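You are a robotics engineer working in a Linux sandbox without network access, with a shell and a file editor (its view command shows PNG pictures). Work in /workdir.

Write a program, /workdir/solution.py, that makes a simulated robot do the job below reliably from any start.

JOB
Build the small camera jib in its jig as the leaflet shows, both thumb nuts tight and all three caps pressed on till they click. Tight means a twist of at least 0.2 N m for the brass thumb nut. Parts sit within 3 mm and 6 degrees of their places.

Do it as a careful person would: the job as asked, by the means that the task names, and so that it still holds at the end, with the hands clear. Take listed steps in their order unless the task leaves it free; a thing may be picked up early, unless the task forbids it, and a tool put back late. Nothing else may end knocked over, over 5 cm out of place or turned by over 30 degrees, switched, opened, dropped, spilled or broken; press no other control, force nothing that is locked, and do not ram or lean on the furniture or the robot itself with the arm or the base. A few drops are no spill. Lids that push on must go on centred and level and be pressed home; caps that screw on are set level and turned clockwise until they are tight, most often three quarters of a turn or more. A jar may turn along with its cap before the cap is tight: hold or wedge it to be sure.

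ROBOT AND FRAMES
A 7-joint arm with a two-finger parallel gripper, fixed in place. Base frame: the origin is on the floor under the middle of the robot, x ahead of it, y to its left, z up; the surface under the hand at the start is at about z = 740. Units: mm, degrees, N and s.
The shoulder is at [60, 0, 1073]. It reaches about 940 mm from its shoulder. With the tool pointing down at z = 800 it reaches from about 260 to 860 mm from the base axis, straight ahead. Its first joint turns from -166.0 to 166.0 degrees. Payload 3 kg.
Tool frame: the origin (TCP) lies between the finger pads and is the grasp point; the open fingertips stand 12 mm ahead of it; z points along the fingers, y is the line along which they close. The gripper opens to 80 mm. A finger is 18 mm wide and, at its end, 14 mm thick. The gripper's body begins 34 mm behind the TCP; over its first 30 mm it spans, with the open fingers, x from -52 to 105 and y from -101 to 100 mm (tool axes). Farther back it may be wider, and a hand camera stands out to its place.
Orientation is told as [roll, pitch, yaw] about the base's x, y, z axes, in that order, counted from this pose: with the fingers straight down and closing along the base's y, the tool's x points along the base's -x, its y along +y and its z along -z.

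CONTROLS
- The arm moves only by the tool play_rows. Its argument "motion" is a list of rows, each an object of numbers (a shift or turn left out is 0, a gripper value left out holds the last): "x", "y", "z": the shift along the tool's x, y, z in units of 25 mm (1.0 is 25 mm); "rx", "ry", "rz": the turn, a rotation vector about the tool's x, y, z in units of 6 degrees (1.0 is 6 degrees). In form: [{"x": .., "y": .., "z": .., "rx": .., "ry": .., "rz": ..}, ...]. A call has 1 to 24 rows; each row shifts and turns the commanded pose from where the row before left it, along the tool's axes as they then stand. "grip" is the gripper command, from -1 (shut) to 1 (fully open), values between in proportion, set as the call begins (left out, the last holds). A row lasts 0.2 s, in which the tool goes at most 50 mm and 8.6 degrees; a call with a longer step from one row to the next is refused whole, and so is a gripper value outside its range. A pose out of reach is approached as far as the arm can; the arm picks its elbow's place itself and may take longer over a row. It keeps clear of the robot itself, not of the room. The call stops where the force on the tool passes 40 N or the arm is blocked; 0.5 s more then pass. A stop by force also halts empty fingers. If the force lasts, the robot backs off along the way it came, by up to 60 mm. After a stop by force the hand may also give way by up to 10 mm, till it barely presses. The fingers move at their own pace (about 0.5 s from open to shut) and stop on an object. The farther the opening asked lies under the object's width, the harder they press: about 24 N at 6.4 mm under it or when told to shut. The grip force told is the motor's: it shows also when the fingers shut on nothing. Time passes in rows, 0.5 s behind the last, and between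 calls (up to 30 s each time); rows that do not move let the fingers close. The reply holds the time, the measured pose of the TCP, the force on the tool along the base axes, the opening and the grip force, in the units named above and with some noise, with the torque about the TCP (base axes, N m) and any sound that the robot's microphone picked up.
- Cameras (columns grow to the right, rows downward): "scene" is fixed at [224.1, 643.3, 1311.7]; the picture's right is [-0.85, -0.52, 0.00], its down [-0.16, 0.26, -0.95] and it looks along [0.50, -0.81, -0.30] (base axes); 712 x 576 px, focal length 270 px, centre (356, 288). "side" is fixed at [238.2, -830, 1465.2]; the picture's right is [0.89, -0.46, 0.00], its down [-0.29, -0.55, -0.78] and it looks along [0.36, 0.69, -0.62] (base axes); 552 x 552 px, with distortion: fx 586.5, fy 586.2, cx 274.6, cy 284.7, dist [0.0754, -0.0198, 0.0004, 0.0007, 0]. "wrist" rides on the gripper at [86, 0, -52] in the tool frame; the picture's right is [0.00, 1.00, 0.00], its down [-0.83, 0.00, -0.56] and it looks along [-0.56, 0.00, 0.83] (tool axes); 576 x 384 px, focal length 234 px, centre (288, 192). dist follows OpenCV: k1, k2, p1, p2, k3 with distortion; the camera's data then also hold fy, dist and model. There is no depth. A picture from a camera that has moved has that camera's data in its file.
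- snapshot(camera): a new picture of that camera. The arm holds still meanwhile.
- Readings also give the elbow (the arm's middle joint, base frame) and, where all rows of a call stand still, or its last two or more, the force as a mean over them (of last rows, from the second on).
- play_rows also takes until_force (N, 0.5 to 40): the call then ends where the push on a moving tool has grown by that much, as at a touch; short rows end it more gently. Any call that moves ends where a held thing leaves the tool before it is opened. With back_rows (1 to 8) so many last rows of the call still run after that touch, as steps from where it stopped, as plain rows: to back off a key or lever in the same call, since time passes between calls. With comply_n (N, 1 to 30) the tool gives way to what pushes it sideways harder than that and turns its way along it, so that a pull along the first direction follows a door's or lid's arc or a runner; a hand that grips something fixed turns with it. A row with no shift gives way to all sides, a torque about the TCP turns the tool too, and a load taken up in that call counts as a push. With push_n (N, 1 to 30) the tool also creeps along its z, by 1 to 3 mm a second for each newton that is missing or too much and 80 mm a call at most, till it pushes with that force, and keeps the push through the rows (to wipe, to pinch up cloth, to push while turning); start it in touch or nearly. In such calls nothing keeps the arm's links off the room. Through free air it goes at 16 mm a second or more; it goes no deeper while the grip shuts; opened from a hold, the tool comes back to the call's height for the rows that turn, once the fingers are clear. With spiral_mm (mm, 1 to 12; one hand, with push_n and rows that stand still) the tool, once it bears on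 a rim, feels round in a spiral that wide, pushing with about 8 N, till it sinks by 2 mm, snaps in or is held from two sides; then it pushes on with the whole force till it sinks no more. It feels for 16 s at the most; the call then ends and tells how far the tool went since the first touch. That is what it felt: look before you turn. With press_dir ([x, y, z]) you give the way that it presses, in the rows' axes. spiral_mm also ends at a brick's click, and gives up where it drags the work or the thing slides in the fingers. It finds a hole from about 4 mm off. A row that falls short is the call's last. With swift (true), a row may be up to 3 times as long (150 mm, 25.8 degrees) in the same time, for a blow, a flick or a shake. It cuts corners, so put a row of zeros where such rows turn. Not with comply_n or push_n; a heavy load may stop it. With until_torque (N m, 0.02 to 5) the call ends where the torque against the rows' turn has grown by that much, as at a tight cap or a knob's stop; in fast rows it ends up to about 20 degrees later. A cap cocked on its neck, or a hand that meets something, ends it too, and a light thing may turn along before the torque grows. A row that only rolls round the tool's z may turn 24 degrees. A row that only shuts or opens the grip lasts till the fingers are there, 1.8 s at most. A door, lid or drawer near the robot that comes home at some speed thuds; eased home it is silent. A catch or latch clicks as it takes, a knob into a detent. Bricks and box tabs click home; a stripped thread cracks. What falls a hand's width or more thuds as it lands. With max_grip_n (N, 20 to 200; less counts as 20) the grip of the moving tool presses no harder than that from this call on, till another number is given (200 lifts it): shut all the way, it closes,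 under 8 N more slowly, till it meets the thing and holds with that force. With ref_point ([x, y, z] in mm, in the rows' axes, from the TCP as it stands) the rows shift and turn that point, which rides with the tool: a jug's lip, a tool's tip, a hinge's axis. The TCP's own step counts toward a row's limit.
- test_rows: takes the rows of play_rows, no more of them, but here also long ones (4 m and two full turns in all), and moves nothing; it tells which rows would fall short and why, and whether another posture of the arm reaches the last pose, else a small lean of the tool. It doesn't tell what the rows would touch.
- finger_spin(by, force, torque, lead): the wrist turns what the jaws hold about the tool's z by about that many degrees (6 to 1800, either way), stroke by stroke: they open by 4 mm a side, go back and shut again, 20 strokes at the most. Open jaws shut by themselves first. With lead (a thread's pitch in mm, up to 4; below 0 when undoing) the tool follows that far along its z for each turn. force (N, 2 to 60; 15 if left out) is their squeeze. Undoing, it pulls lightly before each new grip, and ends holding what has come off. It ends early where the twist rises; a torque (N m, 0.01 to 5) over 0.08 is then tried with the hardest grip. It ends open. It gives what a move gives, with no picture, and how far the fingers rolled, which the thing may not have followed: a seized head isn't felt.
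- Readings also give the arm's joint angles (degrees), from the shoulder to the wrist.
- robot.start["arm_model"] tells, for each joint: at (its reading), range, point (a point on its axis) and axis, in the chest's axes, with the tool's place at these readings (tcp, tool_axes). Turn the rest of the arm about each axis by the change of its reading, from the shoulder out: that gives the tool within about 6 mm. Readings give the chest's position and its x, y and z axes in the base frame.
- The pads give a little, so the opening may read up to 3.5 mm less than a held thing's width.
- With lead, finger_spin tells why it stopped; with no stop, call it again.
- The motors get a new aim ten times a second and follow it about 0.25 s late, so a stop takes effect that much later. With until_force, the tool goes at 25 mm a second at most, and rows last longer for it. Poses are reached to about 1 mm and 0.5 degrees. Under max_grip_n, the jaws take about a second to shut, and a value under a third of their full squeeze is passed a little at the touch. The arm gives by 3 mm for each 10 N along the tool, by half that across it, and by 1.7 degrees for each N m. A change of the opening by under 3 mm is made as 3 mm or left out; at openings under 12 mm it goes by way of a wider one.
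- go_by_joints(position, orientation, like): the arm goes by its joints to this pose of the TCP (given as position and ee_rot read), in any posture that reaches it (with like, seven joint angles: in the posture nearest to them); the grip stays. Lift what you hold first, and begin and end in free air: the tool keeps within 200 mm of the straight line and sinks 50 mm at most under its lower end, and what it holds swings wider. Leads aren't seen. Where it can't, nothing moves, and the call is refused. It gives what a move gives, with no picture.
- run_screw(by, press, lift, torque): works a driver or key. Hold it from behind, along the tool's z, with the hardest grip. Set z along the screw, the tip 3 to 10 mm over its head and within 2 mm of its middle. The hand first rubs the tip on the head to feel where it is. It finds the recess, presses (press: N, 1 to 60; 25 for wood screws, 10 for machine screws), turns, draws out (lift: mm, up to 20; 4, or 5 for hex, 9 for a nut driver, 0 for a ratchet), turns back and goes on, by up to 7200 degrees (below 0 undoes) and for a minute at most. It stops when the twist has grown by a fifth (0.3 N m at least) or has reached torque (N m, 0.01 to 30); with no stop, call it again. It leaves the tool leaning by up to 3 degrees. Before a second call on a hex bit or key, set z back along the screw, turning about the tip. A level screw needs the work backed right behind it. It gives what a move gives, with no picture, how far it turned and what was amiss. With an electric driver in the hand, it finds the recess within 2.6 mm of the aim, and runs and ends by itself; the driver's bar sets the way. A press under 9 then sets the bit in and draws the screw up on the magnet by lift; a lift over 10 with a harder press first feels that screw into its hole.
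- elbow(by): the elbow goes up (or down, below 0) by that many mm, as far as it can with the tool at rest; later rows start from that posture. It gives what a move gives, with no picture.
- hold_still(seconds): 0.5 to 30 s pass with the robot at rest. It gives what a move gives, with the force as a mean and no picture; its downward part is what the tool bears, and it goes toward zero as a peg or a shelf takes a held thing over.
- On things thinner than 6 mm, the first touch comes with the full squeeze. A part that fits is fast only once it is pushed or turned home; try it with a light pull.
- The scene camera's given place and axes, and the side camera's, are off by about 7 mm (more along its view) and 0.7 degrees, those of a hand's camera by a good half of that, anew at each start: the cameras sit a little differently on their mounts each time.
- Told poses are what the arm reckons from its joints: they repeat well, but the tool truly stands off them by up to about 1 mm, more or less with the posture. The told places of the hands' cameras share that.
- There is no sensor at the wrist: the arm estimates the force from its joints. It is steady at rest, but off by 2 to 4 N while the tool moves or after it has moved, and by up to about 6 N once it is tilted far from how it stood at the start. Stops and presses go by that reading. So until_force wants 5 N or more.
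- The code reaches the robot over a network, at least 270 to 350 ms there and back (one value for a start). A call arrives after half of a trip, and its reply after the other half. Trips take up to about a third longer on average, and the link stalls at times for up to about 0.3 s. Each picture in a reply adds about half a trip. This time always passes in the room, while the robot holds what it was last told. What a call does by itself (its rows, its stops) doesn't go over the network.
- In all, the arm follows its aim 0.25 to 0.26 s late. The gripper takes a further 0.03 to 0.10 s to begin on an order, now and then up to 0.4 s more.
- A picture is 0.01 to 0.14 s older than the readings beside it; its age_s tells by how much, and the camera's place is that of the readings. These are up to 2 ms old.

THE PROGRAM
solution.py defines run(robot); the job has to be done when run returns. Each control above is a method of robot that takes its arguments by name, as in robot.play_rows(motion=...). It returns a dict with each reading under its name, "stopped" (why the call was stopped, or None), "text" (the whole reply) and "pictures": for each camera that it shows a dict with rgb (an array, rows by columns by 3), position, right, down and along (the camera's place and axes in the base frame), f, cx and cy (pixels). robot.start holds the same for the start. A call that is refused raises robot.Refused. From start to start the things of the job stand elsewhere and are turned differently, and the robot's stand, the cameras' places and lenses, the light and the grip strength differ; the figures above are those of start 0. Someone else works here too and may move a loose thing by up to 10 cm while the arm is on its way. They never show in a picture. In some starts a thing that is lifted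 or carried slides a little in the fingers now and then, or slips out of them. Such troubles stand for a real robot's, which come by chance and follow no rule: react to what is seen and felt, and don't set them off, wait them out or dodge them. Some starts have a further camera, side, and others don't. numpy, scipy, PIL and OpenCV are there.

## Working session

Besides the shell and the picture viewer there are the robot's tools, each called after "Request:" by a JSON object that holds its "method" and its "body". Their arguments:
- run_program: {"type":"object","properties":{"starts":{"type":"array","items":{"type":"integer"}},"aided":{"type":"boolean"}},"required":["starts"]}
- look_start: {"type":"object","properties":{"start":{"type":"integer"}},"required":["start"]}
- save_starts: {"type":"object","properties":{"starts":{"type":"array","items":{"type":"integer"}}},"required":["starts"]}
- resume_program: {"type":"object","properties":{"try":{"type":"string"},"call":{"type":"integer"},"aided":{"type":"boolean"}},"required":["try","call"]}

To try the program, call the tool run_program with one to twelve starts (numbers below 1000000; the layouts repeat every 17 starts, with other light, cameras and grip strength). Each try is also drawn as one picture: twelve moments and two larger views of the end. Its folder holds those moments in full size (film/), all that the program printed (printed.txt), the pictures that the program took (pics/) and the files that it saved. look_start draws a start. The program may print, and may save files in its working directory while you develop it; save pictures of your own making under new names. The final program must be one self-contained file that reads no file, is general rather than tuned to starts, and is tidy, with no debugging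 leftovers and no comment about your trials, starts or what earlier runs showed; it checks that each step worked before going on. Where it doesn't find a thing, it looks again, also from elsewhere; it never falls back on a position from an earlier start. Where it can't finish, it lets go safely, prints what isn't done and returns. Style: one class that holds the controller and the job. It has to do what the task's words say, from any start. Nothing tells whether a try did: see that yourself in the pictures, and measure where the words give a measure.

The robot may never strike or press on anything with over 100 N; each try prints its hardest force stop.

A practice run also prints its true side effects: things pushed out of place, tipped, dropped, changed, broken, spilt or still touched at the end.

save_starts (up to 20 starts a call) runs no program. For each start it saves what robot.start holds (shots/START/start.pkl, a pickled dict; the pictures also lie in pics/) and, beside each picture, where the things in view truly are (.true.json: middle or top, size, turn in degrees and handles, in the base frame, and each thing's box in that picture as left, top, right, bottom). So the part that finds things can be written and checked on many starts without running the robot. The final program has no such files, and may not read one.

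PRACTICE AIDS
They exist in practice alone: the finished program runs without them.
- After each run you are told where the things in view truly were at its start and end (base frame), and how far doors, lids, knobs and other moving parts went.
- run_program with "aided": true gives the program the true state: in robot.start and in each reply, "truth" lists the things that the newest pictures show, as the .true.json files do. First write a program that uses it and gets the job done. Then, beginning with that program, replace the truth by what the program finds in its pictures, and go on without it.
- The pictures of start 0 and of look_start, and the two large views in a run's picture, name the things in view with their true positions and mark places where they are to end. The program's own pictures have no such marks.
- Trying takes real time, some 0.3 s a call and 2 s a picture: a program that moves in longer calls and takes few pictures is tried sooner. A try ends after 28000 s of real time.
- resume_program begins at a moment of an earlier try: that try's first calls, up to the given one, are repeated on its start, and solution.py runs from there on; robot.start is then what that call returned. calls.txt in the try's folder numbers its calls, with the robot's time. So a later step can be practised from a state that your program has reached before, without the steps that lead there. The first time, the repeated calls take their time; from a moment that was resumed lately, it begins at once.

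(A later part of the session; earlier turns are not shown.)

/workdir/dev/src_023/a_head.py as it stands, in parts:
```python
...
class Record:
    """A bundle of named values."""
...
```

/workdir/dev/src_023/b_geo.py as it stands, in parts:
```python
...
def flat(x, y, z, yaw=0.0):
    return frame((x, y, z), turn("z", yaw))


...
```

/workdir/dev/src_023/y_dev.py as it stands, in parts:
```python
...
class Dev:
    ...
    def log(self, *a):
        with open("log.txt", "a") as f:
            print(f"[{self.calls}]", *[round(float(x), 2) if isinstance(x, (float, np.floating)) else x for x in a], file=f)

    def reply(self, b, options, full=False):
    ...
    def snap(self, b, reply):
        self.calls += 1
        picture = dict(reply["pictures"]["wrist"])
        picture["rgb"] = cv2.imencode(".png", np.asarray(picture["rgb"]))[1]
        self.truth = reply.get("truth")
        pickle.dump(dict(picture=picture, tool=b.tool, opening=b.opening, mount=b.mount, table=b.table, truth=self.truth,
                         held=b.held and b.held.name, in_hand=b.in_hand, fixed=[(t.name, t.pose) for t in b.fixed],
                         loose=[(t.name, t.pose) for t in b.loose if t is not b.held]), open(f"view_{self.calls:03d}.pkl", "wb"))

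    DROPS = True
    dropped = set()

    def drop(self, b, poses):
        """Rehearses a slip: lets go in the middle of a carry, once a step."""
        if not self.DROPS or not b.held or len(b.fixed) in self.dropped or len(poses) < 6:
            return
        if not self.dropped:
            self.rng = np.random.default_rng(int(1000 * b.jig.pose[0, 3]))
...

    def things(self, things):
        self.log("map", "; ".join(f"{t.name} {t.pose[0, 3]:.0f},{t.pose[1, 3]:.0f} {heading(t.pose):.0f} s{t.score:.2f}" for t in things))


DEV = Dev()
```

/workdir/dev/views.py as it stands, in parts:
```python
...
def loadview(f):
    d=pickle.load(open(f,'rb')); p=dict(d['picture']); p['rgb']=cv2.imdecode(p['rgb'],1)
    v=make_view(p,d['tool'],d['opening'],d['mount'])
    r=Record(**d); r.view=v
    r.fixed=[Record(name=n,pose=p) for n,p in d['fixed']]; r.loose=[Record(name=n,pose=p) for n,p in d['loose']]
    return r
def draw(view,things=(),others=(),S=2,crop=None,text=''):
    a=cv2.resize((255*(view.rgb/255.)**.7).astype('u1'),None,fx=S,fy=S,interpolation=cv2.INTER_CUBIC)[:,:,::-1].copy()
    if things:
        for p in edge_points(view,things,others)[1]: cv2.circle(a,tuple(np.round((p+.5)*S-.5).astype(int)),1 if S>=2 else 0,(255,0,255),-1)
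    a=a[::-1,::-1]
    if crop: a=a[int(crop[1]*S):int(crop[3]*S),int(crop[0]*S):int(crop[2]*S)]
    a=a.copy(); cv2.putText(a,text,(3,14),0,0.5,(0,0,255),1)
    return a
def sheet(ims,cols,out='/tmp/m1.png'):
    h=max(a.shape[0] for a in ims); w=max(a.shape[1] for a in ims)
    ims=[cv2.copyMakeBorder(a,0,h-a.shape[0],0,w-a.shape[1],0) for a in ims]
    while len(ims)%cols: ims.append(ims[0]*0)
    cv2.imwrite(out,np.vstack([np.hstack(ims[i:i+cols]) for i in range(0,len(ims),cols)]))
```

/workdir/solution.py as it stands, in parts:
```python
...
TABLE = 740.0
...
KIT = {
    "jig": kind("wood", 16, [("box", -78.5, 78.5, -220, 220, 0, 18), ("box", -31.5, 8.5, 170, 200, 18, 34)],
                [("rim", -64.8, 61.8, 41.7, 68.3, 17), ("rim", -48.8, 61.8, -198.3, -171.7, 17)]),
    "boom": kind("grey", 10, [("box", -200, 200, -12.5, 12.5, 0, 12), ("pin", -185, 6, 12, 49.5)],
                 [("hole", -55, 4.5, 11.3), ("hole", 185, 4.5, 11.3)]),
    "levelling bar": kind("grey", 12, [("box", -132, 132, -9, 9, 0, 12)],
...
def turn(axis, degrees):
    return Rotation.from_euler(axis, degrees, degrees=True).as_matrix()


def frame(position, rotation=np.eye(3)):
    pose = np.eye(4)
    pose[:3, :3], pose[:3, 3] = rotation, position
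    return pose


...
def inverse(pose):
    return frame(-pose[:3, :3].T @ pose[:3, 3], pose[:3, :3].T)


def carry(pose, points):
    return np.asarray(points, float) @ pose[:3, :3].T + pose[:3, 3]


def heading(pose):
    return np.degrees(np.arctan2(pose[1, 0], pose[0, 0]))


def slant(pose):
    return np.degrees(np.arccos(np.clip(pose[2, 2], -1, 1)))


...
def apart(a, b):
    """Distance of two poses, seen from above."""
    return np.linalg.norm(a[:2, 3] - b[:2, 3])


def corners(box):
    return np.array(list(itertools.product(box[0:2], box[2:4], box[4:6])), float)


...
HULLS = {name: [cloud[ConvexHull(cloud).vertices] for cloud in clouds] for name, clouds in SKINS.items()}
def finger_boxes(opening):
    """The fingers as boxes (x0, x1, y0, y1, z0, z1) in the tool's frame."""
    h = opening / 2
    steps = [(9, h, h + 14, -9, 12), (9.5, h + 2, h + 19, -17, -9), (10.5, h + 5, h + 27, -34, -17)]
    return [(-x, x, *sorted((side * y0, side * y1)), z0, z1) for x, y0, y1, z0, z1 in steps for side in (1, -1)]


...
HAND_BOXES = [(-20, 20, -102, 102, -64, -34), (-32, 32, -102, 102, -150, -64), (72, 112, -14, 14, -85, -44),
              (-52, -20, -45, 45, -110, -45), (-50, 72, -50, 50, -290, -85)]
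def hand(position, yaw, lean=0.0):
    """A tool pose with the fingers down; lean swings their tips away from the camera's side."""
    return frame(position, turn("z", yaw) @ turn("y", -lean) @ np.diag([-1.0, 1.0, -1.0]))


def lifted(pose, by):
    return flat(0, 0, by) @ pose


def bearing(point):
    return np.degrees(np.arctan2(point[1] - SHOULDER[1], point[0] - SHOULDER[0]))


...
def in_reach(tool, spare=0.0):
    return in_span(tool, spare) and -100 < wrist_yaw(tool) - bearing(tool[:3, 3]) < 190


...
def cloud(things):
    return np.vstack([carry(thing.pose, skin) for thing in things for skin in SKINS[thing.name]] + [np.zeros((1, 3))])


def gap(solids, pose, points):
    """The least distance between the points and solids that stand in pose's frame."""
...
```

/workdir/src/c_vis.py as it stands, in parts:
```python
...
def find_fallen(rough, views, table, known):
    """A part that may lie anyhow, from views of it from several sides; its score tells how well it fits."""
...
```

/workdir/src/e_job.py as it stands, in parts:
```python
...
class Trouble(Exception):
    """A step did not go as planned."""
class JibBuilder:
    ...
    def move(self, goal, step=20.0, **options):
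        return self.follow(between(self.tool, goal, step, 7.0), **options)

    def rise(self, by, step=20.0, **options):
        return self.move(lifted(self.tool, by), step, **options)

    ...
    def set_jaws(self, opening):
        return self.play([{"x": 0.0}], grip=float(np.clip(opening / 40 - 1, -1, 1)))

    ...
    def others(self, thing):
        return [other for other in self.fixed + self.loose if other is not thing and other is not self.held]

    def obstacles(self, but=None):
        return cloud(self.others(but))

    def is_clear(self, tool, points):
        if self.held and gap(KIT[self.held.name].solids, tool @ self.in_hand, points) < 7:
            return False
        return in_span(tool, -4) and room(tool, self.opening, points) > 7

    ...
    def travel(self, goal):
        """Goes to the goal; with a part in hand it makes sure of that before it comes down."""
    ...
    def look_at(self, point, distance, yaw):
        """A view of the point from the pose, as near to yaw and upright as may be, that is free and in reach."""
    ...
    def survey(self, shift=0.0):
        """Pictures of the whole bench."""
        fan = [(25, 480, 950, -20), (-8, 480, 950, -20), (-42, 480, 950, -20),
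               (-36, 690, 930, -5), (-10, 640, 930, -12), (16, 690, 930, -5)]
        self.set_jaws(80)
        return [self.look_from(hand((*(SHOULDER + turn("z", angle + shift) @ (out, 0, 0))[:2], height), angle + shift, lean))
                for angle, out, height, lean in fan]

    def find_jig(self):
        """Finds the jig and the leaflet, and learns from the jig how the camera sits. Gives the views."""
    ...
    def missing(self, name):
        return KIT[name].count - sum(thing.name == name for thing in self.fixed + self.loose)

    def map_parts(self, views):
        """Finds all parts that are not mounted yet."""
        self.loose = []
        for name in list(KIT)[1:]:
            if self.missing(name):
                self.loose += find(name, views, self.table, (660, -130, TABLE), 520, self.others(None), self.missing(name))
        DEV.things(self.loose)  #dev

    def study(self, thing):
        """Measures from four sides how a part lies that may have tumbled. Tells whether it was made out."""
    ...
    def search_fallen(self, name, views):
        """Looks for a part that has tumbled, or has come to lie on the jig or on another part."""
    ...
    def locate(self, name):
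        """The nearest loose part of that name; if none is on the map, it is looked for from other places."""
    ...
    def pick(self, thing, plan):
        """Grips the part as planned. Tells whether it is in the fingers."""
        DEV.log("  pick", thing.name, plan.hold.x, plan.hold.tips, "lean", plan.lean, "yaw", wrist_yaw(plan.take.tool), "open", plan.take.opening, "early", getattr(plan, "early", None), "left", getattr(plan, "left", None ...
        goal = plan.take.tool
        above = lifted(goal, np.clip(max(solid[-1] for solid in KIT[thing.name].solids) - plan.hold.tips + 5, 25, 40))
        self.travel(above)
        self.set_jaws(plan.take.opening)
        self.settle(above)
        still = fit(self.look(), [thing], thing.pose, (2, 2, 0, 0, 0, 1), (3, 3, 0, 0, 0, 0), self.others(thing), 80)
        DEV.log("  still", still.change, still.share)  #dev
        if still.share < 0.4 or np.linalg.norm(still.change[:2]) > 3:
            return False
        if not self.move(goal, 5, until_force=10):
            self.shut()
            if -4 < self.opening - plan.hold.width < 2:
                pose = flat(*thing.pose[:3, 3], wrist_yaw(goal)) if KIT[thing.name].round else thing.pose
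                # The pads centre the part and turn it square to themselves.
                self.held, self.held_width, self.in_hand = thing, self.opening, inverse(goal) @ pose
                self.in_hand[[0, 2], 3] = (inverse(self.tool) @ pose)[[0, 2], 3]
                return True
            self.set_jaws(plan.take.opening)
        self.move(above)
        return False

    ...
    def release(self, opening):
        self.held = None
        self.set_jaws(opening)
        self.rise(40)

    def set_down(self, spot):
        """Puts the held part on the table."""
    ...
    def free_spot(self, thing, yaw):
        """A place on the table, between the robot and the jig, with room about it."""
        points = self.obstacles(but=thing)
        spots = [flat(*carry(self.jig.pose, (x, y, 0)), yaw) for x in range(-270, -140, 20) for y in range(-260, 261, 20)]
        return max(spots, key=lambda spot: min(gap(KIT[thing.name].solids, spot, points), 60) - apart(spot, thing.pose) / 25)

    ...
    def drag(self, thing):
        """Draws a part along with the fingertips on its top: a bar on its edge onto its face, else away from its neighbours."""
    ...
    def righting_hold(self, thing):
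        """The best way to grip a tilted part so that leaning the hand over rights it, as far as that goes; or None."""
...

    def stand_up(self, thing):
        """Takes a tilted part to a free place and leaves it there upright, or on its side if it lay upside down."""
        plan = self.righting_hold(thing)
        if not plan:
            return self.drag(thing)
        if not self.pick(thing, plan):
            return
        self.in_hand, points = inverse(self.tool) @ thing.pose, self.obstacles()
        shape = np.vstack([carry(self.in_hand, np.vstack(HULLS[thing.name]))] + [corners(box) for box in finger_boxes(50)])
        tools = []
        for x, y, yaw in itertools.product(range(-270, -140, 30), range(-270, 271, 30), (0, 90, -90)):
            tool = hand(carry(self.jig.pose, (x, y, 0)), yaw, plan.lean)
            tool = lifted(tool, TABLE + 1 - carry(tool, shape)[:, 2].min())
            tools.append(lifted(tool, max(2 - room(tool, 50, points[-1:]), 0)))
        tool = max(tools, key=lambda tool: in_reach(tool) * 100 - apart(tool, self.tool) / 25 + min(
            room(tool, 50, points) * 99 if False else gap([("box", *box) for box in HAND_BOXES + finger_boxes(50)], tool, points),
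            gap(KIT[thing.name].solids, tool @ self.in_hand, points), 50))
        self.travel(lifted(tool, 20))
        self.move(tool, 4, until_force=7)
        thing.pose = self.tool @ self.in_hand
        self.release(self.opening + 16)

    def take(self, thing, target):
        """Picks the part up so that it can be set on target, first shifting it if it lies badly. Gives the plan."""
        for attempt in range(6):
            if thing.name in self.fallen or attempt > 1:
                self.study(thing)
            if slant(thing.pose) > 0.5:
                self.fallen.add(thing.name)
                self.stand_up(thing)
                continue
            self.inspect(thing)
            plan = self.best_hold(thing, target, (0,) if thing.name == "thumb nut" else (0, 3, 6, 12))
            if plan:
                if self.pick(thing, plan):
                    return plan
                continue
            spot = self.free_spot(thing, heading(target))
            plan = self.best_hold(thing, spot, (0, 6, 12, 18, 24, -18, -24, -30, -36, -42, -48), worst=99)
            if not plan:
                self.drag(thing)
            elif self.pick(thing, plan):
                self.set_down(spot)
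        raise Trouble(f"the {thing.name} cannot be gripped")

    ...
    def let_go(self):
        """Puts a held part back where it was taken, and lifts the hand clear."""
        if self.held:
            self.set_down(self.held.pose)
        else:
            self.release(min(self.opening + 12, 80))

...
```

```bash
cd /workdir; python - <<'E'
p='/workdir/src/e_job.py'; s=open(p).read()
old=s[s.index('    def stand_up(self, thing):'):s.index('    def take(self, thing, target):')]
new='''    def stand_up(self, thing, plan):
        """Takes a tilted part to a free place and leaves it there upright, or on its side if it lay upside down."""
        if not self.pick(thing, plan):
            return
        self.in_hand, points, options = inverse(self.tool) @ thing.pose, self.obstacles(), []
        boxes = HAND_BOXES + finger_boxes(self.opening + 16)
        outline = np.vstack([carry(self.in_hand, np.vstack(HULLS[thing.name]))] + [corners(box) for box in boxes])
        for x, y, yaw in itertools.product(range(-270, -140, 30), range(-270, 271, 30), (0, 90, -90)):
            tool = hand(carry(self.jig.pose, (x, y, 0)), yaw, plan.lean)
            tool = lifted(tool, TABLE + 1.5 - carry(tool, outline)[:, 2].min())
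            if in_reach(tool) and in_reach(lifted(tool, 80)):
                free = min(gap([("box", *box) for box in boxes], tool, points) + 15,
                           gap(KIT[thing.name].solids, tool @ self.in_hand, points), 60)
                options.append((free - apart(tool, self.tool) / 25, tool))
        tool = max(options, key=lambda option: option[0])[1]
        self.travel(lifted(tool, 20))
        self.move(tool, 4, until_force=7)
        thing.pose = self.tool @ self.in_hand
        self.release(self.opening + 16)

'''
s=s.replace(old,new)
s=s.replace('''                self.fallen.add(thing.name)
                self.stand_up(thing)
                continue
''','''                self.fallen.add(thing.name)
                plan = self.righting_hold(thing)
                if plan:
                    self.stand_up(thing, plan)
                else:
                    self.drag(thing)
                continue
''')
s=s.replace('''        goal = plan.take.tool
        above = lifted(goal, np.clip(max(solid[-1] for solid in KIT[thing.name].solids) - plan.hold.tips + 5, 25, 40))
''','''        goal, own = plan.take.tool, cloud([thing])
        top = own[np.linalg.norm(own - goal[:3, 3], axis=1) < 80, 2].max()
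        above = lifted(goal, max(top + 17 - goal[2, 3], 25))
''')
open(p,'w').write(s)

p='/workdir/src/y_dev.py'; s=open(p).read()
s=s.replace('DROPS = True','DROPS = False')
s=s.replace('''    def things(self, things):''','''    def study(self, b, thing, found):
        middle = carry(found.pose, (0, 0, KIT[thing.name].height / 2))
        true = [t for t in self.truth or [] if thing.name in t.get("name", "") and "centre" in t]
        true = min(true, key=lambda t: np.linalg.norm(np.array(t["centre"]) - middle), default=None)
        self.log("  study", thing.name, middle, "slant", slant(found.pose), "up", found.pose[:3, 2], "score", found.score,
                 "TRUE", true and (true["centre"], true.get("tilt"), true.get("yaw")))
        pickle.dump(dict(name=thing.name, rough=thing.pose, found=found.pose, score=found.score, true=true,
                         known=[(t.name, t.pose) for t in b.others(thing)], views=self.seen[-4:]), open(f"study_{self.calls:03d}.pkl", "wb"))

    def things(self, things):''')
s=s.replace('''        self.truth = reply.get("truth")
''','''        self.truth = reply.get("truth")
        self.seen = getattr(self, "seen", []) + [self.calls]
''')
open(p,'w').write(s)
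E
cat > dev/tumble.py <<'E'


class Tumbler(JibBuilder):
    """Practice only: drops parts in odd ways and fetches them back."""

    def tumble(self, name, rng):
        thing = self.locate(name)
        home = thing.pose.copy()
        self.fallen.discard(name)
        plan = self.take(thing, self.free_spot(thing, heading(home)))
        long = KIT[name].half[0] > 100
        where = rng.choice(["table", "edge", "jig"])
        for _ in range(200):
            x = {"table": rng.uniform(-250, -130), "edge": rng.uniform(-90, -70), "jig": rng.uniform(-50, 20)}[where]
            lean = rng.uniform(-15, 15) if long or "bracket" in name else rng.choice([rng.uniform(-65, -40), rng.uniform(-20, 20)])
            tool = hand(carry(self.jig.pose, (x, rng.uniform(-150, 150), rng.uniform(85, 110))), rng.uniform(-90, 90), lean)
            if "bracket" in name:
                tool = tool @ frame((0, 0, 0), turn("x", rng.choice([-1, 1]) * rng.uniform(25, 45)))
                tool = lifted(tool, 25)
            if in_reach(tool, 10) and self.is_clear(tool, self.obstacles()) and gap(KIT[name].solids, lifted(tool @ self.in_hand, -75), cloud([t for t in self.loose if t is not thing] + self.fixed[1:])) > 25:
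                break
        self.travel(tool)
        self.held = None
        self.fallen.add(name)
        self.set_jaws(self.opening + 12)
        self.rise(40)
        DEV.log("DROP", name, where, tool[:3, 3], lean)
        t0 = self.reading["time_s"]
        for attempt in range(3):
            try:
                self.let_go()
                views = self.survey()
                self.map_parts(views)
                if self.missing(name):
                    self.search_fallen(name, views)
                things = [t for t in self.loose if t.name == name]
                if len(things) < KIT[name].count:
                    raise Trouble("LOST")
                thing = min(things, key=lambda t: apart(t.pose, tool))
                self.take(thing, self.free_spot(thing, heading(home)))
                self.set_down(home if home[0, 3] < 760 and "bracket" not in name else self.free_spot(thing, heading(home)))
                self.look_at(thing.pose[:3, 3], 170, bearing(thing.pose[:3, 3]))
                true = [t for t in DEV.truth or [] if name in t.get("name", "") and "centre" in t]
                true = min(true, key=lambda t: np.linalg.norm(np.array(t["centre"]) - thing.pose[:3, 3]), default={})
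                DEV.log("BACK", name, true.get("centre"), true.get("tilt"), "took", self.reading["time_s"] - t0)
                print("back", name, where, true.get("tilt"))
                return
            except Trouble as trouble:
                DEV.log("TROUBLE", trouble)
        print("FAILED", name, where)
        DEV.log("FAILED", name)

    def build(self):
        self.map_parts(self.find_jig())
        rng = np.random.default_rng(int(1000 * self.jig.pose[0, 3]))
        for name in NAMES:
            try:
                self.tumble(name, rng)
            except Trouble as trouble:
                DEV.log("SETUP TROUBLE", trouble)
                self.let_go()
                self.map_parts(self.survey())


NAMES = ["mast bracket", "pin cap", "thumb nut", "levelling bar", "camera bracket", "post cap", "spacer", "boom", "small counterweight", "mast bracket"]


def run(robot):
    Tumbler(robot).build()
E
cat src/[a-y]_*.py dev/tumble.py > solution.py && python -c "import solution"
```

```text
(no output)
```

```bash
cd /workdir; cat > /tmp/v.py <<'E'
import sys; sys.path[:0]=['/workdir/dev']
from views import *
ims=[]
for s,ns,p,yaw in ((36,(55,60,50),(818,138),-6),(37,(92,94,98),(762,-63),-8)):
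    rs=[loadview(f'runs/023_start{s}/view_{n:03d}.pkl') for n in ns]
    r=rs[0]; known=[t for t in r.fixed+r.loose if t.name!='mast bracket']
    t0=time.time()
    f=find_fallen(Record(name='mast bracket',pose=flat(*p,746,yaw)),[r.view for r in rs],r.table,known)
    print(time.time()-t0,f.score,f.pose[:3,3],slant(f.pose),[t for t in r.truth if 'mast' in str(t.get('name'))])
    for r in rs: ims.append(draw(r.view,[f],S=1))
sheet(ims,3)
E
python /tmp/v.py
```

```text
1.1302180290222168 0.47681089898100487 [817.67 150.78 754.28] 84.54400819890247 [{'name': 'mast bracket', 'centre': [813.0, 126.0, 762.0], 'size': [25.0, 124.0, 42.0], 'yaw': -96.0, 'tilt': 59, 'foot_top_z': [740.0, 783.0]}]
0.9784462451934814 0.6371210112161466 [764.76 -82.44 767.23] 75.07946624473145 [{'name': 'mast bracket', 'centre': [762.0, -63.0, 772.0], 'size': [25.0, 124.0, 42.0], 'yaw': -98.0, 'tilt': 77, 'foot_top_z': [752.0, 793.0]}]
```

Request:
{"method": "run_program", "body": {"starts": [1,2], "aided": true}}

```text
start 1: the program ran to its end; ended at 4536 s after 2060 calls; force stops 15, the hardest at 40 N; side effects: none; picture: runs/024_start1/film.png
truly, at the start (base frame, mm): mast bracket middle [838.0, 164.0, 761.0], turned -82.0 degrees; camera bracket middle [760.0, -402.0, 763.0], turned -98.0 degrees; spacer middle [610.0, -324.0, 744.0], turned -71.0 degrees; spacer middle [510.0, -457.0, 744.0], turned -119.0 degrees; spacer middle [639.0, -375.0, 744.0], turned -69.0 degrees; spacer middle [691.0, -481.0, 744.0], turned -113.0 degrees; jib boom middle [534.0, -194.0, 765.0], turned -90.0 degrees; leveling bar middle [634.0, -53.0, 746.0], turned -78.0 degrees; large counterweight middle [570.0, 133.0, 747.0], turned -55.0 degrees; small counterweight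 middle [538.0, 257.0, 746.0], turned -84.0 degrees; brass thumb nut middle [861.0, 260.0, 748.0], turned -127.0 degrees; pin cap middle [649.0, -561.0, 747.0], turned -77.0 degrees; brass thumb nut middle [691.0, 134.0, 748.0], turned -99.0 degrees; pin cap middle [737.0, -518.0, 747.0], turned -115.0 degrees; post cap middle [743.0, 223.0, 748.0], turned -109.0 degrees
truly, at the end (base frame, mm): mast bracket middle [491.0, 84.0, 761.0], turned -61.0 degrees; camera bracket middle [480.0, 111.0, 763.0], turned -82.0 degrees; spacer middle [615.0, -320.0, 744.0], turned -144.0 degrees; spacer middle [510.0, -457.0, 744.0], turned -119.0 degrees; spacer middle [639.0, -375.0, 744.0], turned -69.0 degrees; spacer middle [691.0, -481.0, 744.0], turned -113.0 degrees; jib boom middle [681.0, 21.0, 762.0], turned -15.0 degrees; leveling bar middle [726.0, -51.0, 767.0], turned 10.0 degrees; large counterweight middle [570.0, 133.0, 747.0], turned -55.0 degrees; small counterweight middle [626.0, -87.0, 762.0], turned -173.0 degrees; brass thumb nut middle [861.0, 260.0, 748.0], turned -127.0 degrees; pin cap middle [649.0, -561.0, 747.0], turned -77.0 degrees; brass thumb nut middle [690.0, 135.0, 748.0], turned -172.0 degrees; pin cap middle [579.0, -111.0, 747.0], turned 176.0 degrees; post cap middle [724.0, -284.0, 766.0], turned -58.0 degrees
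back mast bracket edge 0
FAILED pin cap table
back thumb nut jig None
FAILED levelling bar jig
back camera bracket jig None
FAILED post cap jig
back spacer edge 180
FAILED boom edge
FAILED small counterweight edge

start 2: the program crashed; ended at 2487 s after 1146 calls; force stops 1, the hardest at 40 N; side effects: none; picture: runs/024_start2/film.png
truly, at the start (base frame, mm): mast bracket middle [818.0, 165.0, 761.0], turned -95.0 degrees; camera bracket middle [820.0, -468.0, 763.0], turned -106.0 degrees; spacer middle [497.0, -327.0, 744.0], turned -80.0 degrees; spacer middle [487.0, -424.0, 744.0], turned -96.0 degrees; spacer middle [606.0, -381.0, 744.0], turned -125.0 degrees; spacer middle [557.0, -385.0, 744.0], turned -93.0 degrees; jib boom middle [541.0, -98.0, 765.0], turned -79.0 degrees; leveling bar middle [633.0, -200.0, 746.0], turned -95.0 degrees; large counterweight middle [592.0, 166.0, 747.0], turned -86.0 degrees; small counterweight middle [665.0, 155.0, 746.0], turned -99.0 degrees; brass thumb nut middle [740.0, 223.0, 748.0], turned -98.0 degrees; pin cap middle [528.0, -512.0, 747.0], turned -129.0 degrees; brass thumb nut middle [877.0, 242.0, 748.0], turned -69.0 degrees; pin cap middle [733.0, -429.0, 747.0], turned -97.0 degrees; post cap middle [748.0, 107.0, 748.0], turned -73.0 degrees
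truly, at the end (base frame, mm): mast bracket middle [482.0, 131.0, 761.0], turned -96.0 degrees; camera bracket middle [619.0, -60.0, 768.0], turned -143.0 degrees; spacer middle [497.0, -327.0, 744.0], turned -80.0 degrees; spacer middle [487.0, -424.0, 744.0], turned -96.0 degrees; spacer middle [606.0, -382.0, 744.0], turned -82.0 degrees; spacer middle [557.0, -385.0, 744.0], turned -93.0 degrees; jib boom middle [521.0, -79.0, 765.0], turned -69.0 degrees; leveling bar middle [782.0, -164.0, 764.0], turned -9.0 degrees; large counterweight middle [592.0, 166.0, 747.0], turned -86.0 degrees; small counterweight middle [665.0, 155.0, 746.0], turned -99.0 degrees; brass thumb nut middle [740.0, 223.0, 748.0], turned 136.0 degrees; pin cap middle [528.0, -512.0, 747.0], turned -129.0 degrees; brass thumb nut middle [877.0, 242.0, 748.0], turned -69.0 degrees; pin cap middle [734.0, -427.0, 747.0], turned -167.0 degrees; post cap middle [605.0, -64.0, 748.0], turned 152.0 degrees
back mast bracket table 0
back pin cap table 0
back thumb nut table 0
FAILED levelling bar jig
FAILED camera bracket edge
FAILED post cap jig
back spacer table 0
FAILED boom jig
Traceback (most recent call last):
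  File "solution.py", line 1535, in build
    self.tumble(name, rng)
    ~~~~~~~~~~~^^^^^^^^^^^
  File "solution.py", line 1487, in tumble
    plan = self.take(thing, self.free_spot(thing, heading(home)))
  File "solution.py", line 1130, in take
    self.inspect(thing)
    ~~~~~~~~~~~~^^^^^^^
  File "solution.py", line 944, in inspect
    view = self.look_at(place + (0, 0, shape.height / 2), far, yaw + off)
  File "solution.py", line 848, in look_at
    return self.look_from(pose)
           ~~~~~~~~~~~~~~^^^^^^
  File "solution.py", line 837, in look_from
    self.travel(pose)
    ~~~~~~~~~~~^^^^^^
  File "solution.py", line 816, in travel
    way = self.route(goal)
  File "solution.py", line 812, in route
    raise Trouble("there is no clear way")
<run_path>.Trouble: there is no clear way

During handling of the above exception, another exception occurred:

Traceback (most recent call last):
  File "solution.py", line 1546, in run
    Tumbler(robot).build()
    ~~~~~~~~~~~~~~~~~~~~^^
  File "solution.py", line 1539, in build
    self.map_parts(self.survey())
                   ~~~~~~~~~~~^^
  File "solution.py", line 856, in survey
    return [self.look_from(hand((*(SHOULDER + turn("z", angle + shift) @ (out, 0, 0))[:2], height), angle + shift, lean))
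            ~~~~~~~~~~~~~~^^^^^^^^^^^^^^^^^^^^^^^^^^^^^^^^^^^^^^^^^^^^^^^^^^^^^^^^^^^^^^^^^^^^^^^^^^^^^^^^^^^^^^^^^^^^^^^
  File "solution.py", line 837, in look_from
    self.travel(pose)
    ~~~~~~~~~~~^^^^^^
  File "solution.py", line 816, in travel
    way = self.route(goal)
  File "solution.py", line 812, in route
    raise Trouble("there is no clear way")
<run_path>.Trouble: there is no clear way
```

```bash
cd /workdir; for s in 1 2; do echo "== $s"; grep -v "  > " runs/024_start$s/log.txt | grep -E "DROP|study|TROUBLE|BACK|FAILED|drag" | sed 's/np.float64//g' | cut -c1-190 | awk '{k=$2$3$4$5; if (k==last) n++; else n=0; last=k; if (n<2) print}' | head -62; done
```

```text
== 1
[35] DROP mast bracket edge [ 671.98 -259.64  858.66] -11.62
[65]   study mast bracket [ 662.9  -261.57  762.71] slant 14.67 up [-0.25 -0.01  0.97] score 0.55 TRUE ([660.0, -263.0, 777.0], 15, -111.0)
[75]   study mast bracket [ 662.98 -261.64  762.58] slant 14.56 up [-0.25 -0.01  0.97] score 0.57 TRUE ([660.0, -263.0, 777.0], 15, -111.0)
[186] TROUBLE the mast bracket cannot be gripped
[210]   study mast bracket [ 597.36 -210.1   746.88] slant 0.88 up [ 0.02 -0.    1.  ] score 0.6 TRUE ([598.0, -211.0, 761.0], 0, -1.0)
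[227] BACK mast bracket [479.0, 50.0, 761.0] 0 took 419.9
[256] DROP pin cap table [ 586.55 -179.    849.96] -54.62
[280]   study pin cap [ 574.71 -111.73  748.45] slant 2.8 up [ 0.03 -0.04  1.  ] score 0.83 TRUE ([575.0, -112.0, 747.0], 180, 174.0)
[288] TROUBLE there is no clear way
[315]   study pin cap [ 575.83 -110.95  748.41] slant 2.98 up [ 0.03 -0.04  1.  ] score 0.79 TRUE ([576.0, -111.0, 747.0], 180, 174.0)
[323] TROUBLE there is no clear way
[350]   study pin cap [ 577.04 -110.12  748.69] slant 2.68 up [ 0.03 -0.04  1.  ] score 0.82 TRUE ([577.0, -111.0, 747.0], 180, 174.0)
[358] TROUBLE there is no clear way
[358] FAILED pin cap
[372] DROP thumb nut jig [752.08 -80.76 842.44] -59.16
[402]   study thumb nut [860.79 260.91 748.93] slant 4.14 up [ 0.07 -0.03  1.  ] score 0.19 TRUE None
[412]   study thumb nut [745.05 222.3  746.15] slant 7.43 up [-0.12  0.05  0.99] score 0.14 TRUE None
[422]   study thumb nut [756.34 -63.24 762.3 ] slant 116.16 up [ 0.47 -0.76 -0.44] score 0.57 TRUE None
[432]   study thumb nut [758.22 -64.41 762.7 ] slant 96.67 up [-0.99 -0.08 -0.12] score 0.57 TRUE None
[432]   drag thumb nut [-0.87  0.5   0.  ] -5.2
[446]   study thumb nut [736.24 -54.24 763.3 ] slant 81.39 up [-0.13 -0.98  0.15] score 0.57 TRUE None
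[469]   study thumb nut [ 595.43 -298.32  748.64] slant 2.04 up [ 0.03 -0.01  1.  ] score 0.73 TRUE None
[484] BACK thumb nut None None took 254.1
[496] DROP levelling bar jig [710.87  -3.76 836.12] -14.28
[526]   study levelling bar [967.98  49.72 810.41] slant 69.16 up [-0.01 -0.93  0.36] score 0.11 TRUE None
[535]   study levelling bar [741.06 -38.85 767.53] slant 91.85 up [ 0.62 -0.79 -0.03] score 0.65 TRUE None
[545]   study levelling bar [741.64 -38.89 768.18] slant 92.06 up [ 0.62 -0.79 -0.04] score 0.65 TRUE None
[545]   drag levelling bar [-0.71  0.71  0.  ] -3.15
[560]   study levelling bar [723.89 -19.21 768.23] slant 92.31 up [ 0.53 -0.85 -0.04] score 0.64 TRUE None
[560]   drag levelling bar [-0.5   0.87  0.  ] -1.51
[575]   study levelling bar [713.83   2.36 767.95] slant 91.35 up [ 0.39 -0.92 -0.02] score 0.68 TRUE None
[575]   drag levelling bar [-0.5   0.87  0.  ] 0.36
[590]   study levelling bar [701.2   22.87 768.28] slant 88.32 up [-0.19  0.98  0.03] score 0.66 TRUE None
[590]   drag levelling bar [ 0.26 -0.97  0.  ] 1.87
[605]   study levelling bar [710.01  -5.09 768.15] slant 91.44 up [ 0.19 -0.98 -0.03] score 0.64 TRUE None
[605]   drag levelling bar [-0.26  0.97  0.  ] -0.28
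[620]   study levelling bar [705.62  20.93 768.24] slant 88.23 up [-0.19  0.98  0.03] score 0.67 TRUE None
[620]   drag levelling bar [ 0.26 -0.97  0.  ] 1.68
[626] TROUBLE the levelling bar cannot be gripped
[656]   study levelling bar [713.7   -6.45 768.43] slant 91.4 up [ 0.19 -0.98 -0.02] score 0.62 TRUE None
[666]   study levelling bar [714.17  -6.38 768.19] slant 91.46 up [ 0.19 -0.98 -0.03] score 0.64 TRUE None
[666]   drag levelling bar [-0.26  0.97  0.  ] -0.39
[681]   study levelling bar [707.46  20.1  768.31] slant 91.54 up [ 0.17 -0.99 -0.03] score 0.65 TRUE None
[681]   drag levelling bar [-0.26  0.97  0.  ] 1.95
[696]   study levelling bar [712.03  35.09 774.14] slant 97.4 up [-0.11 -0.99 -0.13] score 0.49 TRUE None
[696]   drag levelling bar [0. 1. 0.] 3.26
[711]   study levelling bar [705.15  35.59 769.18] slant 91.03 up [-0.12 -0.99 -0.02] score 0.68 TRUE None
[711]   drag levelling bar [0. 1. 0.] 3.33
[726]   study levelling bar [703.51  34.67 768.81] slant 85.81 up [-0.24 -0.97  0.07] score 0.64 TRUE None
[726]   drag levelling bar [0.26 0.97 0.  ] 3.25
[741]   study levelling bar [700.26  36.63 770.15] slant 83.96 up [-0.28 -0.95  0.11] score 0.62 TRUE None
[741]   drag levelling bar [0.26 0.97 0.  ] 3.44
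[747] TROUBLE the levelling bar cannot be gripped
[777]   study levelling bar [719.52  33.96 770.08] slant 87.65 up [0.29 0.96 0.04] score 0.6 TRUE None
[787]   study levelling bar [708.91  37.14 769.52] slant 86.1 up [0.29 0.96 0.07] score 0.65 TRUE None
[787]   drag levelling bar [-0.26 -0.97  0.  ] 18.11
[802]   study levelling bar [703.82   8.99 768.92] slant 94.13 up [-0.15 -0.99 -0.07] score 0.59 TRUE None
[802]   drag levelling bar [0.26 0.97 0.  ] 0.97
[817]   study levelling bar [724.75  33.31 770.8 ] slant 94.41 up [-0.16 -0.98 -0.08] score 0.54 TRUE None
[817]   drag levelling bar [0.26 0.97 0.  ] 3.03
[832]   study levelling bar [720.93  33.82 772.49] slant 89.22 up [-0.16 -0.99  0.01] score 0.51 TRUE None
[832]   drag levelling bar [0.26 0.97 0.  ] 3.09
== 2
[36] DROP mast bracket table [603.42   4.46 869.  ] 5.09
[66]   study mast bracket [605.82  76.83 752.75] slant 89.2 up [-0.14  0.99  0.01] score 0.81 TRUE ([604.0, 91.0, 752.0], 90, -23.0)
[76]   study mast bracket [605.94  76.8  752.67] slant 89.69 up [-0.14  0.99  0.01] score 0.79 TRUE ([604.0, 91.0, 752.0], 90, -23.0)
[98]   study mast bracket [470.31 138.82 746.8 ] slant 0.72 up [-0.01  0.01  1.  ] score 0.72 TRUE ([470.0, 140.0, 761.0], 0, 90.0)
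[116] BACK mast bracket [482.0, 129.0, 761.0] 0 took 176.2
[130] DROP pin cap table [591.85 -71.18 849.93] 13.63
[154]   study pin cap [ 602.57 -147.62  746.42] slant 2.64 up [ 0.01 -0.05  1.  ] score 0.74 TRUE ([603.0, -148.0, 747.0], 0, -150.0)
[169] BACK pin cap [734.0, -427.0, 747.0] 0 took 80.5
[182] DROP thumb nut table [ 502.59 -176.19  840.08] 14.0
[206]   study thumb nut [510.17 -84.55 747.15] slant 175.9 up [-0.07  0.   -1.  ] score 0.63 TRUE ([510.0, -84.0, 748.0], 180, -41.0)
[227]   study thumb nut [ 470.56 -153.79  748.15] slant 2.79 up [ 0.05 -0.01  1.  ] score 0.72 TRUE ([470.0, -154.0, 748.0], 0, 97.0)
[244] BACK thumb nut [740.0, 223.0, 748.0] 0 took 123.8
[258] DROP levelling bar jig [ 735.4  -244.42  825.48] -8.17
[288]   study levelling bar [ 733.9  -244.75  766.98] slant 55.53 up [0.34 0.75 0.57] score 0.54 TRUE None
[298]   study levelling bar [ 734.07 -244.59  766.21] slant 55.0 up [0.34 0.75 0.57] score 0.54 TRUE None
[298]   drag levelling bar [ 0.97 -0.26  0.  ] -19.93
[313]   study levelling bar [ 760.38 -251.06  764.49] slant 125.91 up [-0.33 -0.74 -0.59] score 0.58 TRUE None
[313]   drag levelling bar [0.5  0.87 0.  ] -19.57
[328]   study levelling bar [ 779.94 -229.81  768.01] slant 54.45 up [0.29 0.76 0.58] score 0.52 TRUE None
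[328]   drag levelling bar [-1.  0.  0.] -17.75
[343]   study levelling bar [ 752.22 -228.09  766.86] slant 124.76 up [-0.3  -0.77 -0.57] score 0.55 TRUE None
[343]   drag levelling bar [0.26 0.97 0.  ] -18.08
[358]   study levelling bar [ 766.03 -203.16  767.82] slant 53.17 up [0.2  0.78 0.6 ] score 0.51 TRUE None
[358]   drag levelling bar [-0.71 -0.71  0.  ] -16.19
[373]   study levelling bar [ 746.66 -220.93  767.77] slant 53.2 up [0.22 0.77 0.6 ] score 0.52 TRUE None
[373]   drag levelling bar [0.71 0.71 0.  ] -17.69
[379] TROUBLE the levelling bar cannot be gripped
[409]   study levelling bar [ 774.89 -204.73  765.78] slant 163.82 up [ 0.08  0.27 -0.96] score 0.59 TRUE None
[419]   study levelling bar [ 772.66 -204.34  768.11] slant 124.23 up [-0.23 -0.79 -0.56] score 0.53 TRUE None
[419]   drag levelling bar [0.26 0.97 0.  ] -15.84
[434]   study levelling bar [ 774.09 -177.    764.72] slant 124.09 up [-0.29 -0.78 -0.56] score 0.53 TRUE None
[434]   drag levelling bar [0.26 0.97 0.  ] -13.77
[449]   study levelling bar [ 782.97 -154.83  767.04] slant 59.51 up [0.35 0.79 0.51] score 0.52 TRUE None
[449]   drag levelling bar [-0.71  0.71  0.  ] -12.0
[464]   study levelling bar [ 772.96 -139.87  764.44] slant 122.79 up [-0.31 -0.78 -0.54] score 0.52 TRUE None
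[464]   drag levelling bar [0.26 0.97 0.  ] -10.94
[479]   study levelling bar [ 780.1  -112.9   771.22] slant 114.93 up [ 0.13  0.9  -0.42] score 0.43 TRUE None
[479]   drag levelling bar [-0.26 -0.97  0.  ] -9.07
[494]   study levelling bar [ 777.29 -135.86  769.3 ] slant 116.29 up [ 0.12  0.89 -0.44] score 0.44 TRUE None
[494]   drag levelling bar [-0.26 -0.97  0.  ] -10.88
[500] TROUBLE the levelling bar cannot be gripped
[530]   study levelling bar [ 767.4  -160.15  767.84] slant 143.79 up [ 0.11  0.58 -0.81] score 0.56 TRUE None
[540]   study levelling bar [ 770.93 -163.98  765.71] slant 113.17 up [ 0.18  0.9  -0.39] score 0.47 TRUE None
[540]   drag levelling bar [-0.26 -0.97  0.  ] -13.15
[555]   study levelling bar [ 766.2  -188.77  768.36] slant 125.68 up [-0.11 -0.81 -0.58] score 0.51 TRUE None
[555]   drag levelling bar [0.26 0.97 0.  ] -14.81
[570]   study levelling bar [ 770.98 -162.4   767.95] slant 143.48 up [ 0.07  0.59 -0.8 ] score 0.55 TRUE None
[570]   drag levelling bar [-0. -1.  0.] -13.02
[585]   study levelling bar [ 774.13 -187.33  768.47] slant 141.55 up [ 0.08  0.62 -0.78] score 0.56 TRUE None
[585]   drag levelling bar [-0. -1.  0.] -14.85
[600]   study levelling bar [ 772.08 -211.98  768.67] slant 109.81 up [-0.16 -0.93 -0.34] score 0.52 TRUE None
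[600]   drag levelling bar [0.26 0.97 0.  ] -16.42
[615]   study levelling bar [ 780.27 -192.08  764.92] slant 179.4 up [ 0.   -0.01 -1.  ] score 0.67 TRUE None
[615]   drag levelling bar [0. 1. 0.] -14.78
[621] TROUBLE the levelling bar cannot be gripped
[621] FAILED levelling bar
[648] DROP camera bracket edge [666.18 -63.92 862.96] -4.75
[669] TROUBLE LOST
[700]   study camera bracket [ 636.93 -643.98  840.59] slant 28.69 up [0.37 0.31 0.88] score 0.0 TRUE ([631.0, -75.0, 771.0], 14, -129.0)
[700] TROUBLE LOST
[731]   study camera bracket [ 636.35 -646.22  849.39] slant 41.74 up [0.42 0.52 0.75] score 0.0 TRUE ([631.0, -75.0, 771.0], 14, -129.0)
[731] TROUBLE LOST
```

```bash
cd /workdir; f() { awk -F'[][]' -v a=$2 -v b=$3 '$2>=a && $2<=b' runs/024_start$1/log.txt | grep -v "\] map" ; }; f 1 75 130 | grep -v "  > " | cut -c1-170; f 1 76 90 | cut -c1-170;  f 1 280 290 | cut -c1-170; for s in 1 2; do echo "== $s"; f $s 860 3000 | grep -v "  > " | grep -E "DROP|study|TROUBLE|BACK|FAILED|drag" | cut -c1-170 | awk '{k=$2$3$4; if (k==last) n++; else n=0; last=k; if (n<1) print}' | awk '/DROP/{n=0} {n++; if (n<7 || /FAILED|BACK/) print}'; done
```

```text
[75]   study mast bracket [ 662.98 -261.64  762.58] slant 14.56 up [-0.25 -0.01  0.97] score 0.57 TRUE ([660.0, -263.0, 777.0], 15, -111.0)
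[75]   pick mast bracket -8 8.2 lean -13.38 yaw -21.72 open 41 early None left 0.0 cost 7.34
[80]   still [ 1.07  0.67  0.   -0.   -0.   -0.26] 0.92
[97]   study mast bracket [ 597.78 -210.23  747.21] slant 0.16 up [-0.  0.  1.] score 0.61 TRUE ([598.0, -211.0, 761.0], 0, -1.0)
[100]   seen mast bracket [ 598.46 -209.71  740.  ] 89.12 0.74 was [ 597.78 -210.24  740.  ]
[100]   pick mast bracket -8 8.2 lean 0 yaw 89.12 open 41 early 0 left None cost 10.16
[105]   still [ 0.25  0.41  0.   -0.    0.   -0.27] 0.94
[117]   study mast bracket [ 597.7  -210.23  747.4 ] slant 0.23 up [-0.  0.  1.] score 0.6 TRUE ([598.0, -211.0, 761.0], 0, -1.0)
[120]   seen mast bracket [ 598.18 -209.71  740.  ] 89.18 0.75 was [ 597.73 -210.24  740.  ]
[120]   pick mast bracket -8 8.2 lean 0 yaw 89.18 open 41 early 0 left None cost 10.17
[125]   still [ 0.2   0.65  0.   -0.    0.   -0.37] 0.91
[76]     >  [654.7, -258.5, 844.6] [-0.1, 0.0, -22.0] F [0.7, -0.6, -0.9] T [-0.14, 0.03, 0.11] w 79.4 0.0  
[77]     >  [654.3, -258.4, 824.8] [0.3, -0.1, -21.4] F [0.6, -1.2, 0.1] T [0.05, -0.01, 0.01] w 79.4 0.1  
[78]     > grip=0.025 [654.1, -258.4, 824.6] [0.3, -0.1, -21.4] F [0.4, -1.1, -0.5] T [0.03, -0.07, 0.04] w 40.6 0.1  
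[79]     >  [654.5, -259.4, 824.4] [-0.1, 0.1, -21.9] F [0.2, -0.1, 0.7] T [-0.03, -0.09, 0.06] w 40.6 0.0  
[80]   still [ 1.07  0.67  0.   -0.   -0.   -0.26] 0.92
[81]     > until_force=10 [654.2, -258.1, 771.6] [-0.1, 0.1, -21.9] F [1.9, -0.9, 0.8] T [-0.12, 0.11, 0.18] w 40.6 0.1  
[82]     > grip=-1 [654.2, -258.1, 771.9] [-0.1, 0.1, -21.9] F [1.5, -0.8, 1.2] T [-0.11, 0.1, 0.2] w 24.8 31.6  
[83]     >  [600.3, -219.8, 813.6] [-0.3, 13.2, 90.2] F [1.6, 0.4, -2.0] T [-0.26, 0.09, -0.02] w 24.8 31.8  
[84]     >  [599.9, -220.1, 781.3] [0.1, 13.5, 89.8] F [-0.1, -0.5, -1.7] T [-0.26, -0.02, 0.14] w 24.8 31.8  
[85]     > until_force=7 [600.1, -219.3, 761.4] [0.2, 13.5, 90.3] F [-0.1, -1.0, -0.8] T [0.02, -0.01, 0.02] w 24.8 32.1  
[86]     > grip=0.02 [600.1, -219.3, 761.5] [0.2, 13.5, 90.3] F [-0.1, -0.8, 0.4] T [0.03, 0.0, 0.04] w 40.9 0.0  
[87]     >  [599.0, -219.3, 801.4] [0.2, 13.5, 90.4] F [1.0, -0.9, -0.6] T [-0.15, 0.05, 0.03] w 40.9 0.2  
[88]     > grip=1 [599.4, -219.0, 801.6] [0.2, 13.5, 90.3] F [1.1, -0.5, -0.1] T [-0.18, 0.13, 0.08] w 79.8 0.1  
[89]     >  [603.0, -200.3, 850.3] [0.4, 2.5, -65.1] F [0.5, -2.1, 0.3] T [-0.15, 0.01, 0.07] w 79.8 0.0  
[90]     >  [603.5, -195.0, 849.9] [-0.2, 0.2, -101.4] F [-0.9, -1.9, 0.1] T [-0.02, -0.12, 0.22] w 79.8 0.1  
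[280]   study pin cap [ 574.71 -111.73  748.45] slant 2.8 up [ 0.03 -0.04  1.  ] score 0.83 TRUE ([575.0, -112.0, 747.0], 180, 174.0)
[281]     > grip=1 [575.5, -111.8, 824.1] [0.2, -0.1, 147.9] F [0.9, -1.3, 0.3] T [-0.03, 0.18, 0.23] w 80.1 0.1  
[282]     >  [573.3, -110.7, 823.1] [0.2, 0.1, -12.3] F [1.5, -0.9, -0.2] T [-0.06, 0.01, 0.24] w 80.1 0.0  
[283]   seen pin cap [ 575.75 -111.14  740.  ] 0.0 0.48 was [ 574.5  -111.45  740.  ]
[283]   pick pin cap 0 3.5 lean 0 yaw -15.0 open 36 early 0 left None cost 4.51
[284]     >  [575.8, -111.5, 780.2] [0.0, -0.2, -15.1] F [0.2, -2.1, 0.7] T [0.05, 0.14, 0.04] w 80.1 0.0  
[285]     > grip=-0.1 [575.5, -111.4, 780.2] [0.0, -0.2, -15.0] F [0.0, -2.3, 0.3] T [0.03, 0.11, 0.02] w 36.4 0.1  
[286]   still [ 0.91 -0.3   0.   -0.   -0.   -0.  ] 0.89
[287]     > until_force=10 [575.4, -111.1, 755.7] [0.0, -0.2, -15.0] F [0.0, -1.3, 0.8] T [-0.03, 0.01, 0.03] w 36.4 0.0  
[288]     > grip=-1 [575.3, -111.1, 755.7] [0.0, -0.2, -15.0] F [-0.1, -1.3, 0.6] T [-0.03, -0.01, 0.01] w 19.2 32.1  
[288] TROUBLE there is no clear way
[289]     >  [576.0, -111.7, 813.7] [0.2, 0.3, -15.0] F [-0.2, -2.6, 0.9] T [-0.04, 0.01, 0.06] w 19.2 31.9  
[290]     >  [576.0, -110.7, 775.6] [-0.3, 0.0, -15.0] F [0.9, 0.0, 0.6] T [-0.08, 0.18, 0.11] w 19.2 32.2  
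== 1
[862]   study levelling bar [713.72  30.6  770.36] slant 89.44 up [-0.13 -0.99  0.01] score 0.65 TRUE None
[862]   drag levelling bar [0.26 0.97 0.  ] 2.85
[868] TROUBLE the levelling bar cannot be gripped
[868] FAILED levelling bar
[881] DROP camera bracket jig [733.69 -51.33 853.15] -5.93
[911]   study camera bracket [721.95 -69.92 747.86] slant 10.5 up [-0.06  0.17  0.98] score 0.28 TRUE None
[911] TROUBLE LOST
[941]   study camera bracket [719.92 -73.02 751.34] slant 19.07 up [-0.05  0.32  0.95] score 0.24 TRUE None
[1036] TROUBLE the camera bracket cannot be gripped
[1066]   study camera bracket [718.03 -72.46 752.01] slant 24.56 up [-0.    0.42  0.91] score 0.24 TRUE None
[1154] BACK camera bracket None None took 591.0
[1168] DROP post cap jig [ 745.76 -240.18  841.54] -5.99
[1198]   study post cap [860.49 259.17 754.11] slant 79.59 up [0.94 0.27 0.18] score 0.0 TRUE None
[1208] TROUBLE LOST
[1238]   study post cap [860.34 259.32 751.09] slant 28.94 up [0.43 0.22 0.88] score 0.0 TRUE None
[1248] TROUBLE LOST
[1272]   study post cap [858.71 261.8  748.18] slant 174.55 up [-0.08  0.05 -1.  ] score 0.38 TRUE None
[1280] FAILED post cap
[1293] DROP spacer edge [672.99 -62.48 836.85] -53.46
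[1317]   study spacer [560.57 -90.23 743.67] slant 1.3 up [-0.01  0.02  1.  ] score 0.76 TRUE ([561.0, -91.0, 744.0], 180, -110.0)
[1320]   drag spacer [0.71 0.71 0.  ] -24.97
[1334]   study spacer [581.7  -69.34 742.55] slant 177.13 up [-0.05  0.02 -1.  ] score 0.78 TRUE ([583.0, -71.0, 744.0], 180, -110.0)
[1334]   drag spacer [0.71 0.71 0.  ] -7.4
[1349]   study spacer [603.75 -49.61 743.32] slant 177.54 up [-0.04  0.   -1.  ] score 0.78 TRUE None
[1456] BACK spacer [615.0, -320.0, 744.0] 180 took 367.6
[1470] DROP boom edge [663.22   5.92 829.9 ] 9.16
[1501]   study boom [ 202.3  -421.5   754.34] slant 4.03 up [-0.07 -0.03  1.  ] score 0.21 TRUE ([695.0, -24.0, 770.0], 90, 23.0)
[1511]   study boom [683.11  -6.93 768.97] slant 90.96 up [ 0.38 -0.92 -0.02] score 0.6 TRUE ([695.0, -24.0, 770.0], 90, 23.0)
[1521]   study boom [687.91  -5.77 770.57] slant 91.31 up [ 0.39 -0.92 -0.02] score 0.63 TRUE ([695.0, -24.0, 770.0], 90, 23.0)
[1521]   drag boom [-0.5   0.87  0.  ] -0.37
[1536]   study boom [669.56  15.55 767.08] slant 89.05 up [ 0.22 -0.98  0.02] score 0.59 TRUE ([681.0, -3.0, 771.0], 89, 13.0)
[1783] FAILED boom
[1795] DROP small counterweight edge [ 666.14 -130.56  845.96] 15.95
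[1825]   study small counterweight [625.54 -74.99 771.45] slant 71.19 up [-0.44  0.84  0.32] score 0.29 TRUE ([626.0, -87.0, 762.0], 90, -173.0)
[1826] TROUBLE there is no place to look from
[1856]   study small counterweight [626.06 -76.77 767.2 ] slant 63.72 up [-0.16  0.88  0.44] score 0.35 TRUE ([626.0, -87.0, 762.0], 90, -173.0)
[1887] TROUBLE LOST
[1917]   study small counterweight [624.18 -74.03 771.22] slant 118.26 up [ 0.46 -0.75 -0.47] score 0.31 TRUE ([626.0, -87.0, 762.0], 90, -173.0)
[1958] FAILED small counterweight
== 2
[872]   study post cap [605.99 -64.57 750.2 ] slant 2.65 up [ 0.04 -0.03  1.  ] score 0.8 TRUE ([605.0, -64.0, 748.0], 180, 152.0)
[877] TROUBLE the arm was stopped on its way (stopped in row 4: the force on the tool passed its limit at 40 N (the readings are from after the stop); the commanded pose 
[902]   study post cap [876.12 241.7  747.93] slant 6.96 up [0.11 0.05 0.99] score 0.37 TRUE ([605.0, -64.0, 748.0], 180, 152.0)
[910] TROUBLE the post cap is not where it was
[910] FAILED post cap
[922] DROP spacer table [ 612.96 -131.09  837.5 ] 13.07
[946]   study spacer [ 612.31 -132.46  742.64] slant 2.2 up [ 0.01 -0.04  1.  ] score 0.65 TRUE ([613.0, -132.0, 744.0], 0, -60.0)
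[978] BACK spacer [606.0, -382.0, 744.0] 0 took 110.2
[990] DROP boom jig [ 758.45 -260.71  839.4 ] -12.08
[1020]   study boom [ 758.96 -269.99  765.86] slant 124.46 up [-0.7  -0.43 -0.57] score 0.47 TRUE ([760.0, -273.0, 788.0], 4, -57.0)
[1030]   drag boom [0.87 0.5  0.  ] -21.6
[1045]   study boom [ 794.59 -266.99  767.39] slant 173.83 up [-0.11 -0.   -0.99] score 0.64 TRUE ([789.0, -259.0, 787.0], 6, -50.0)
[1067]   drag boom [-0. -1.  0.] -21.14
[1082]   study boom [ 582.39 -261.78  954.98] slant 19.71 up [-0.21  0.26  0.94] score 0.0 TRUE ([521.0, -79.0, 765.0], 0, -69.0)
[1133] FAILED boom
```

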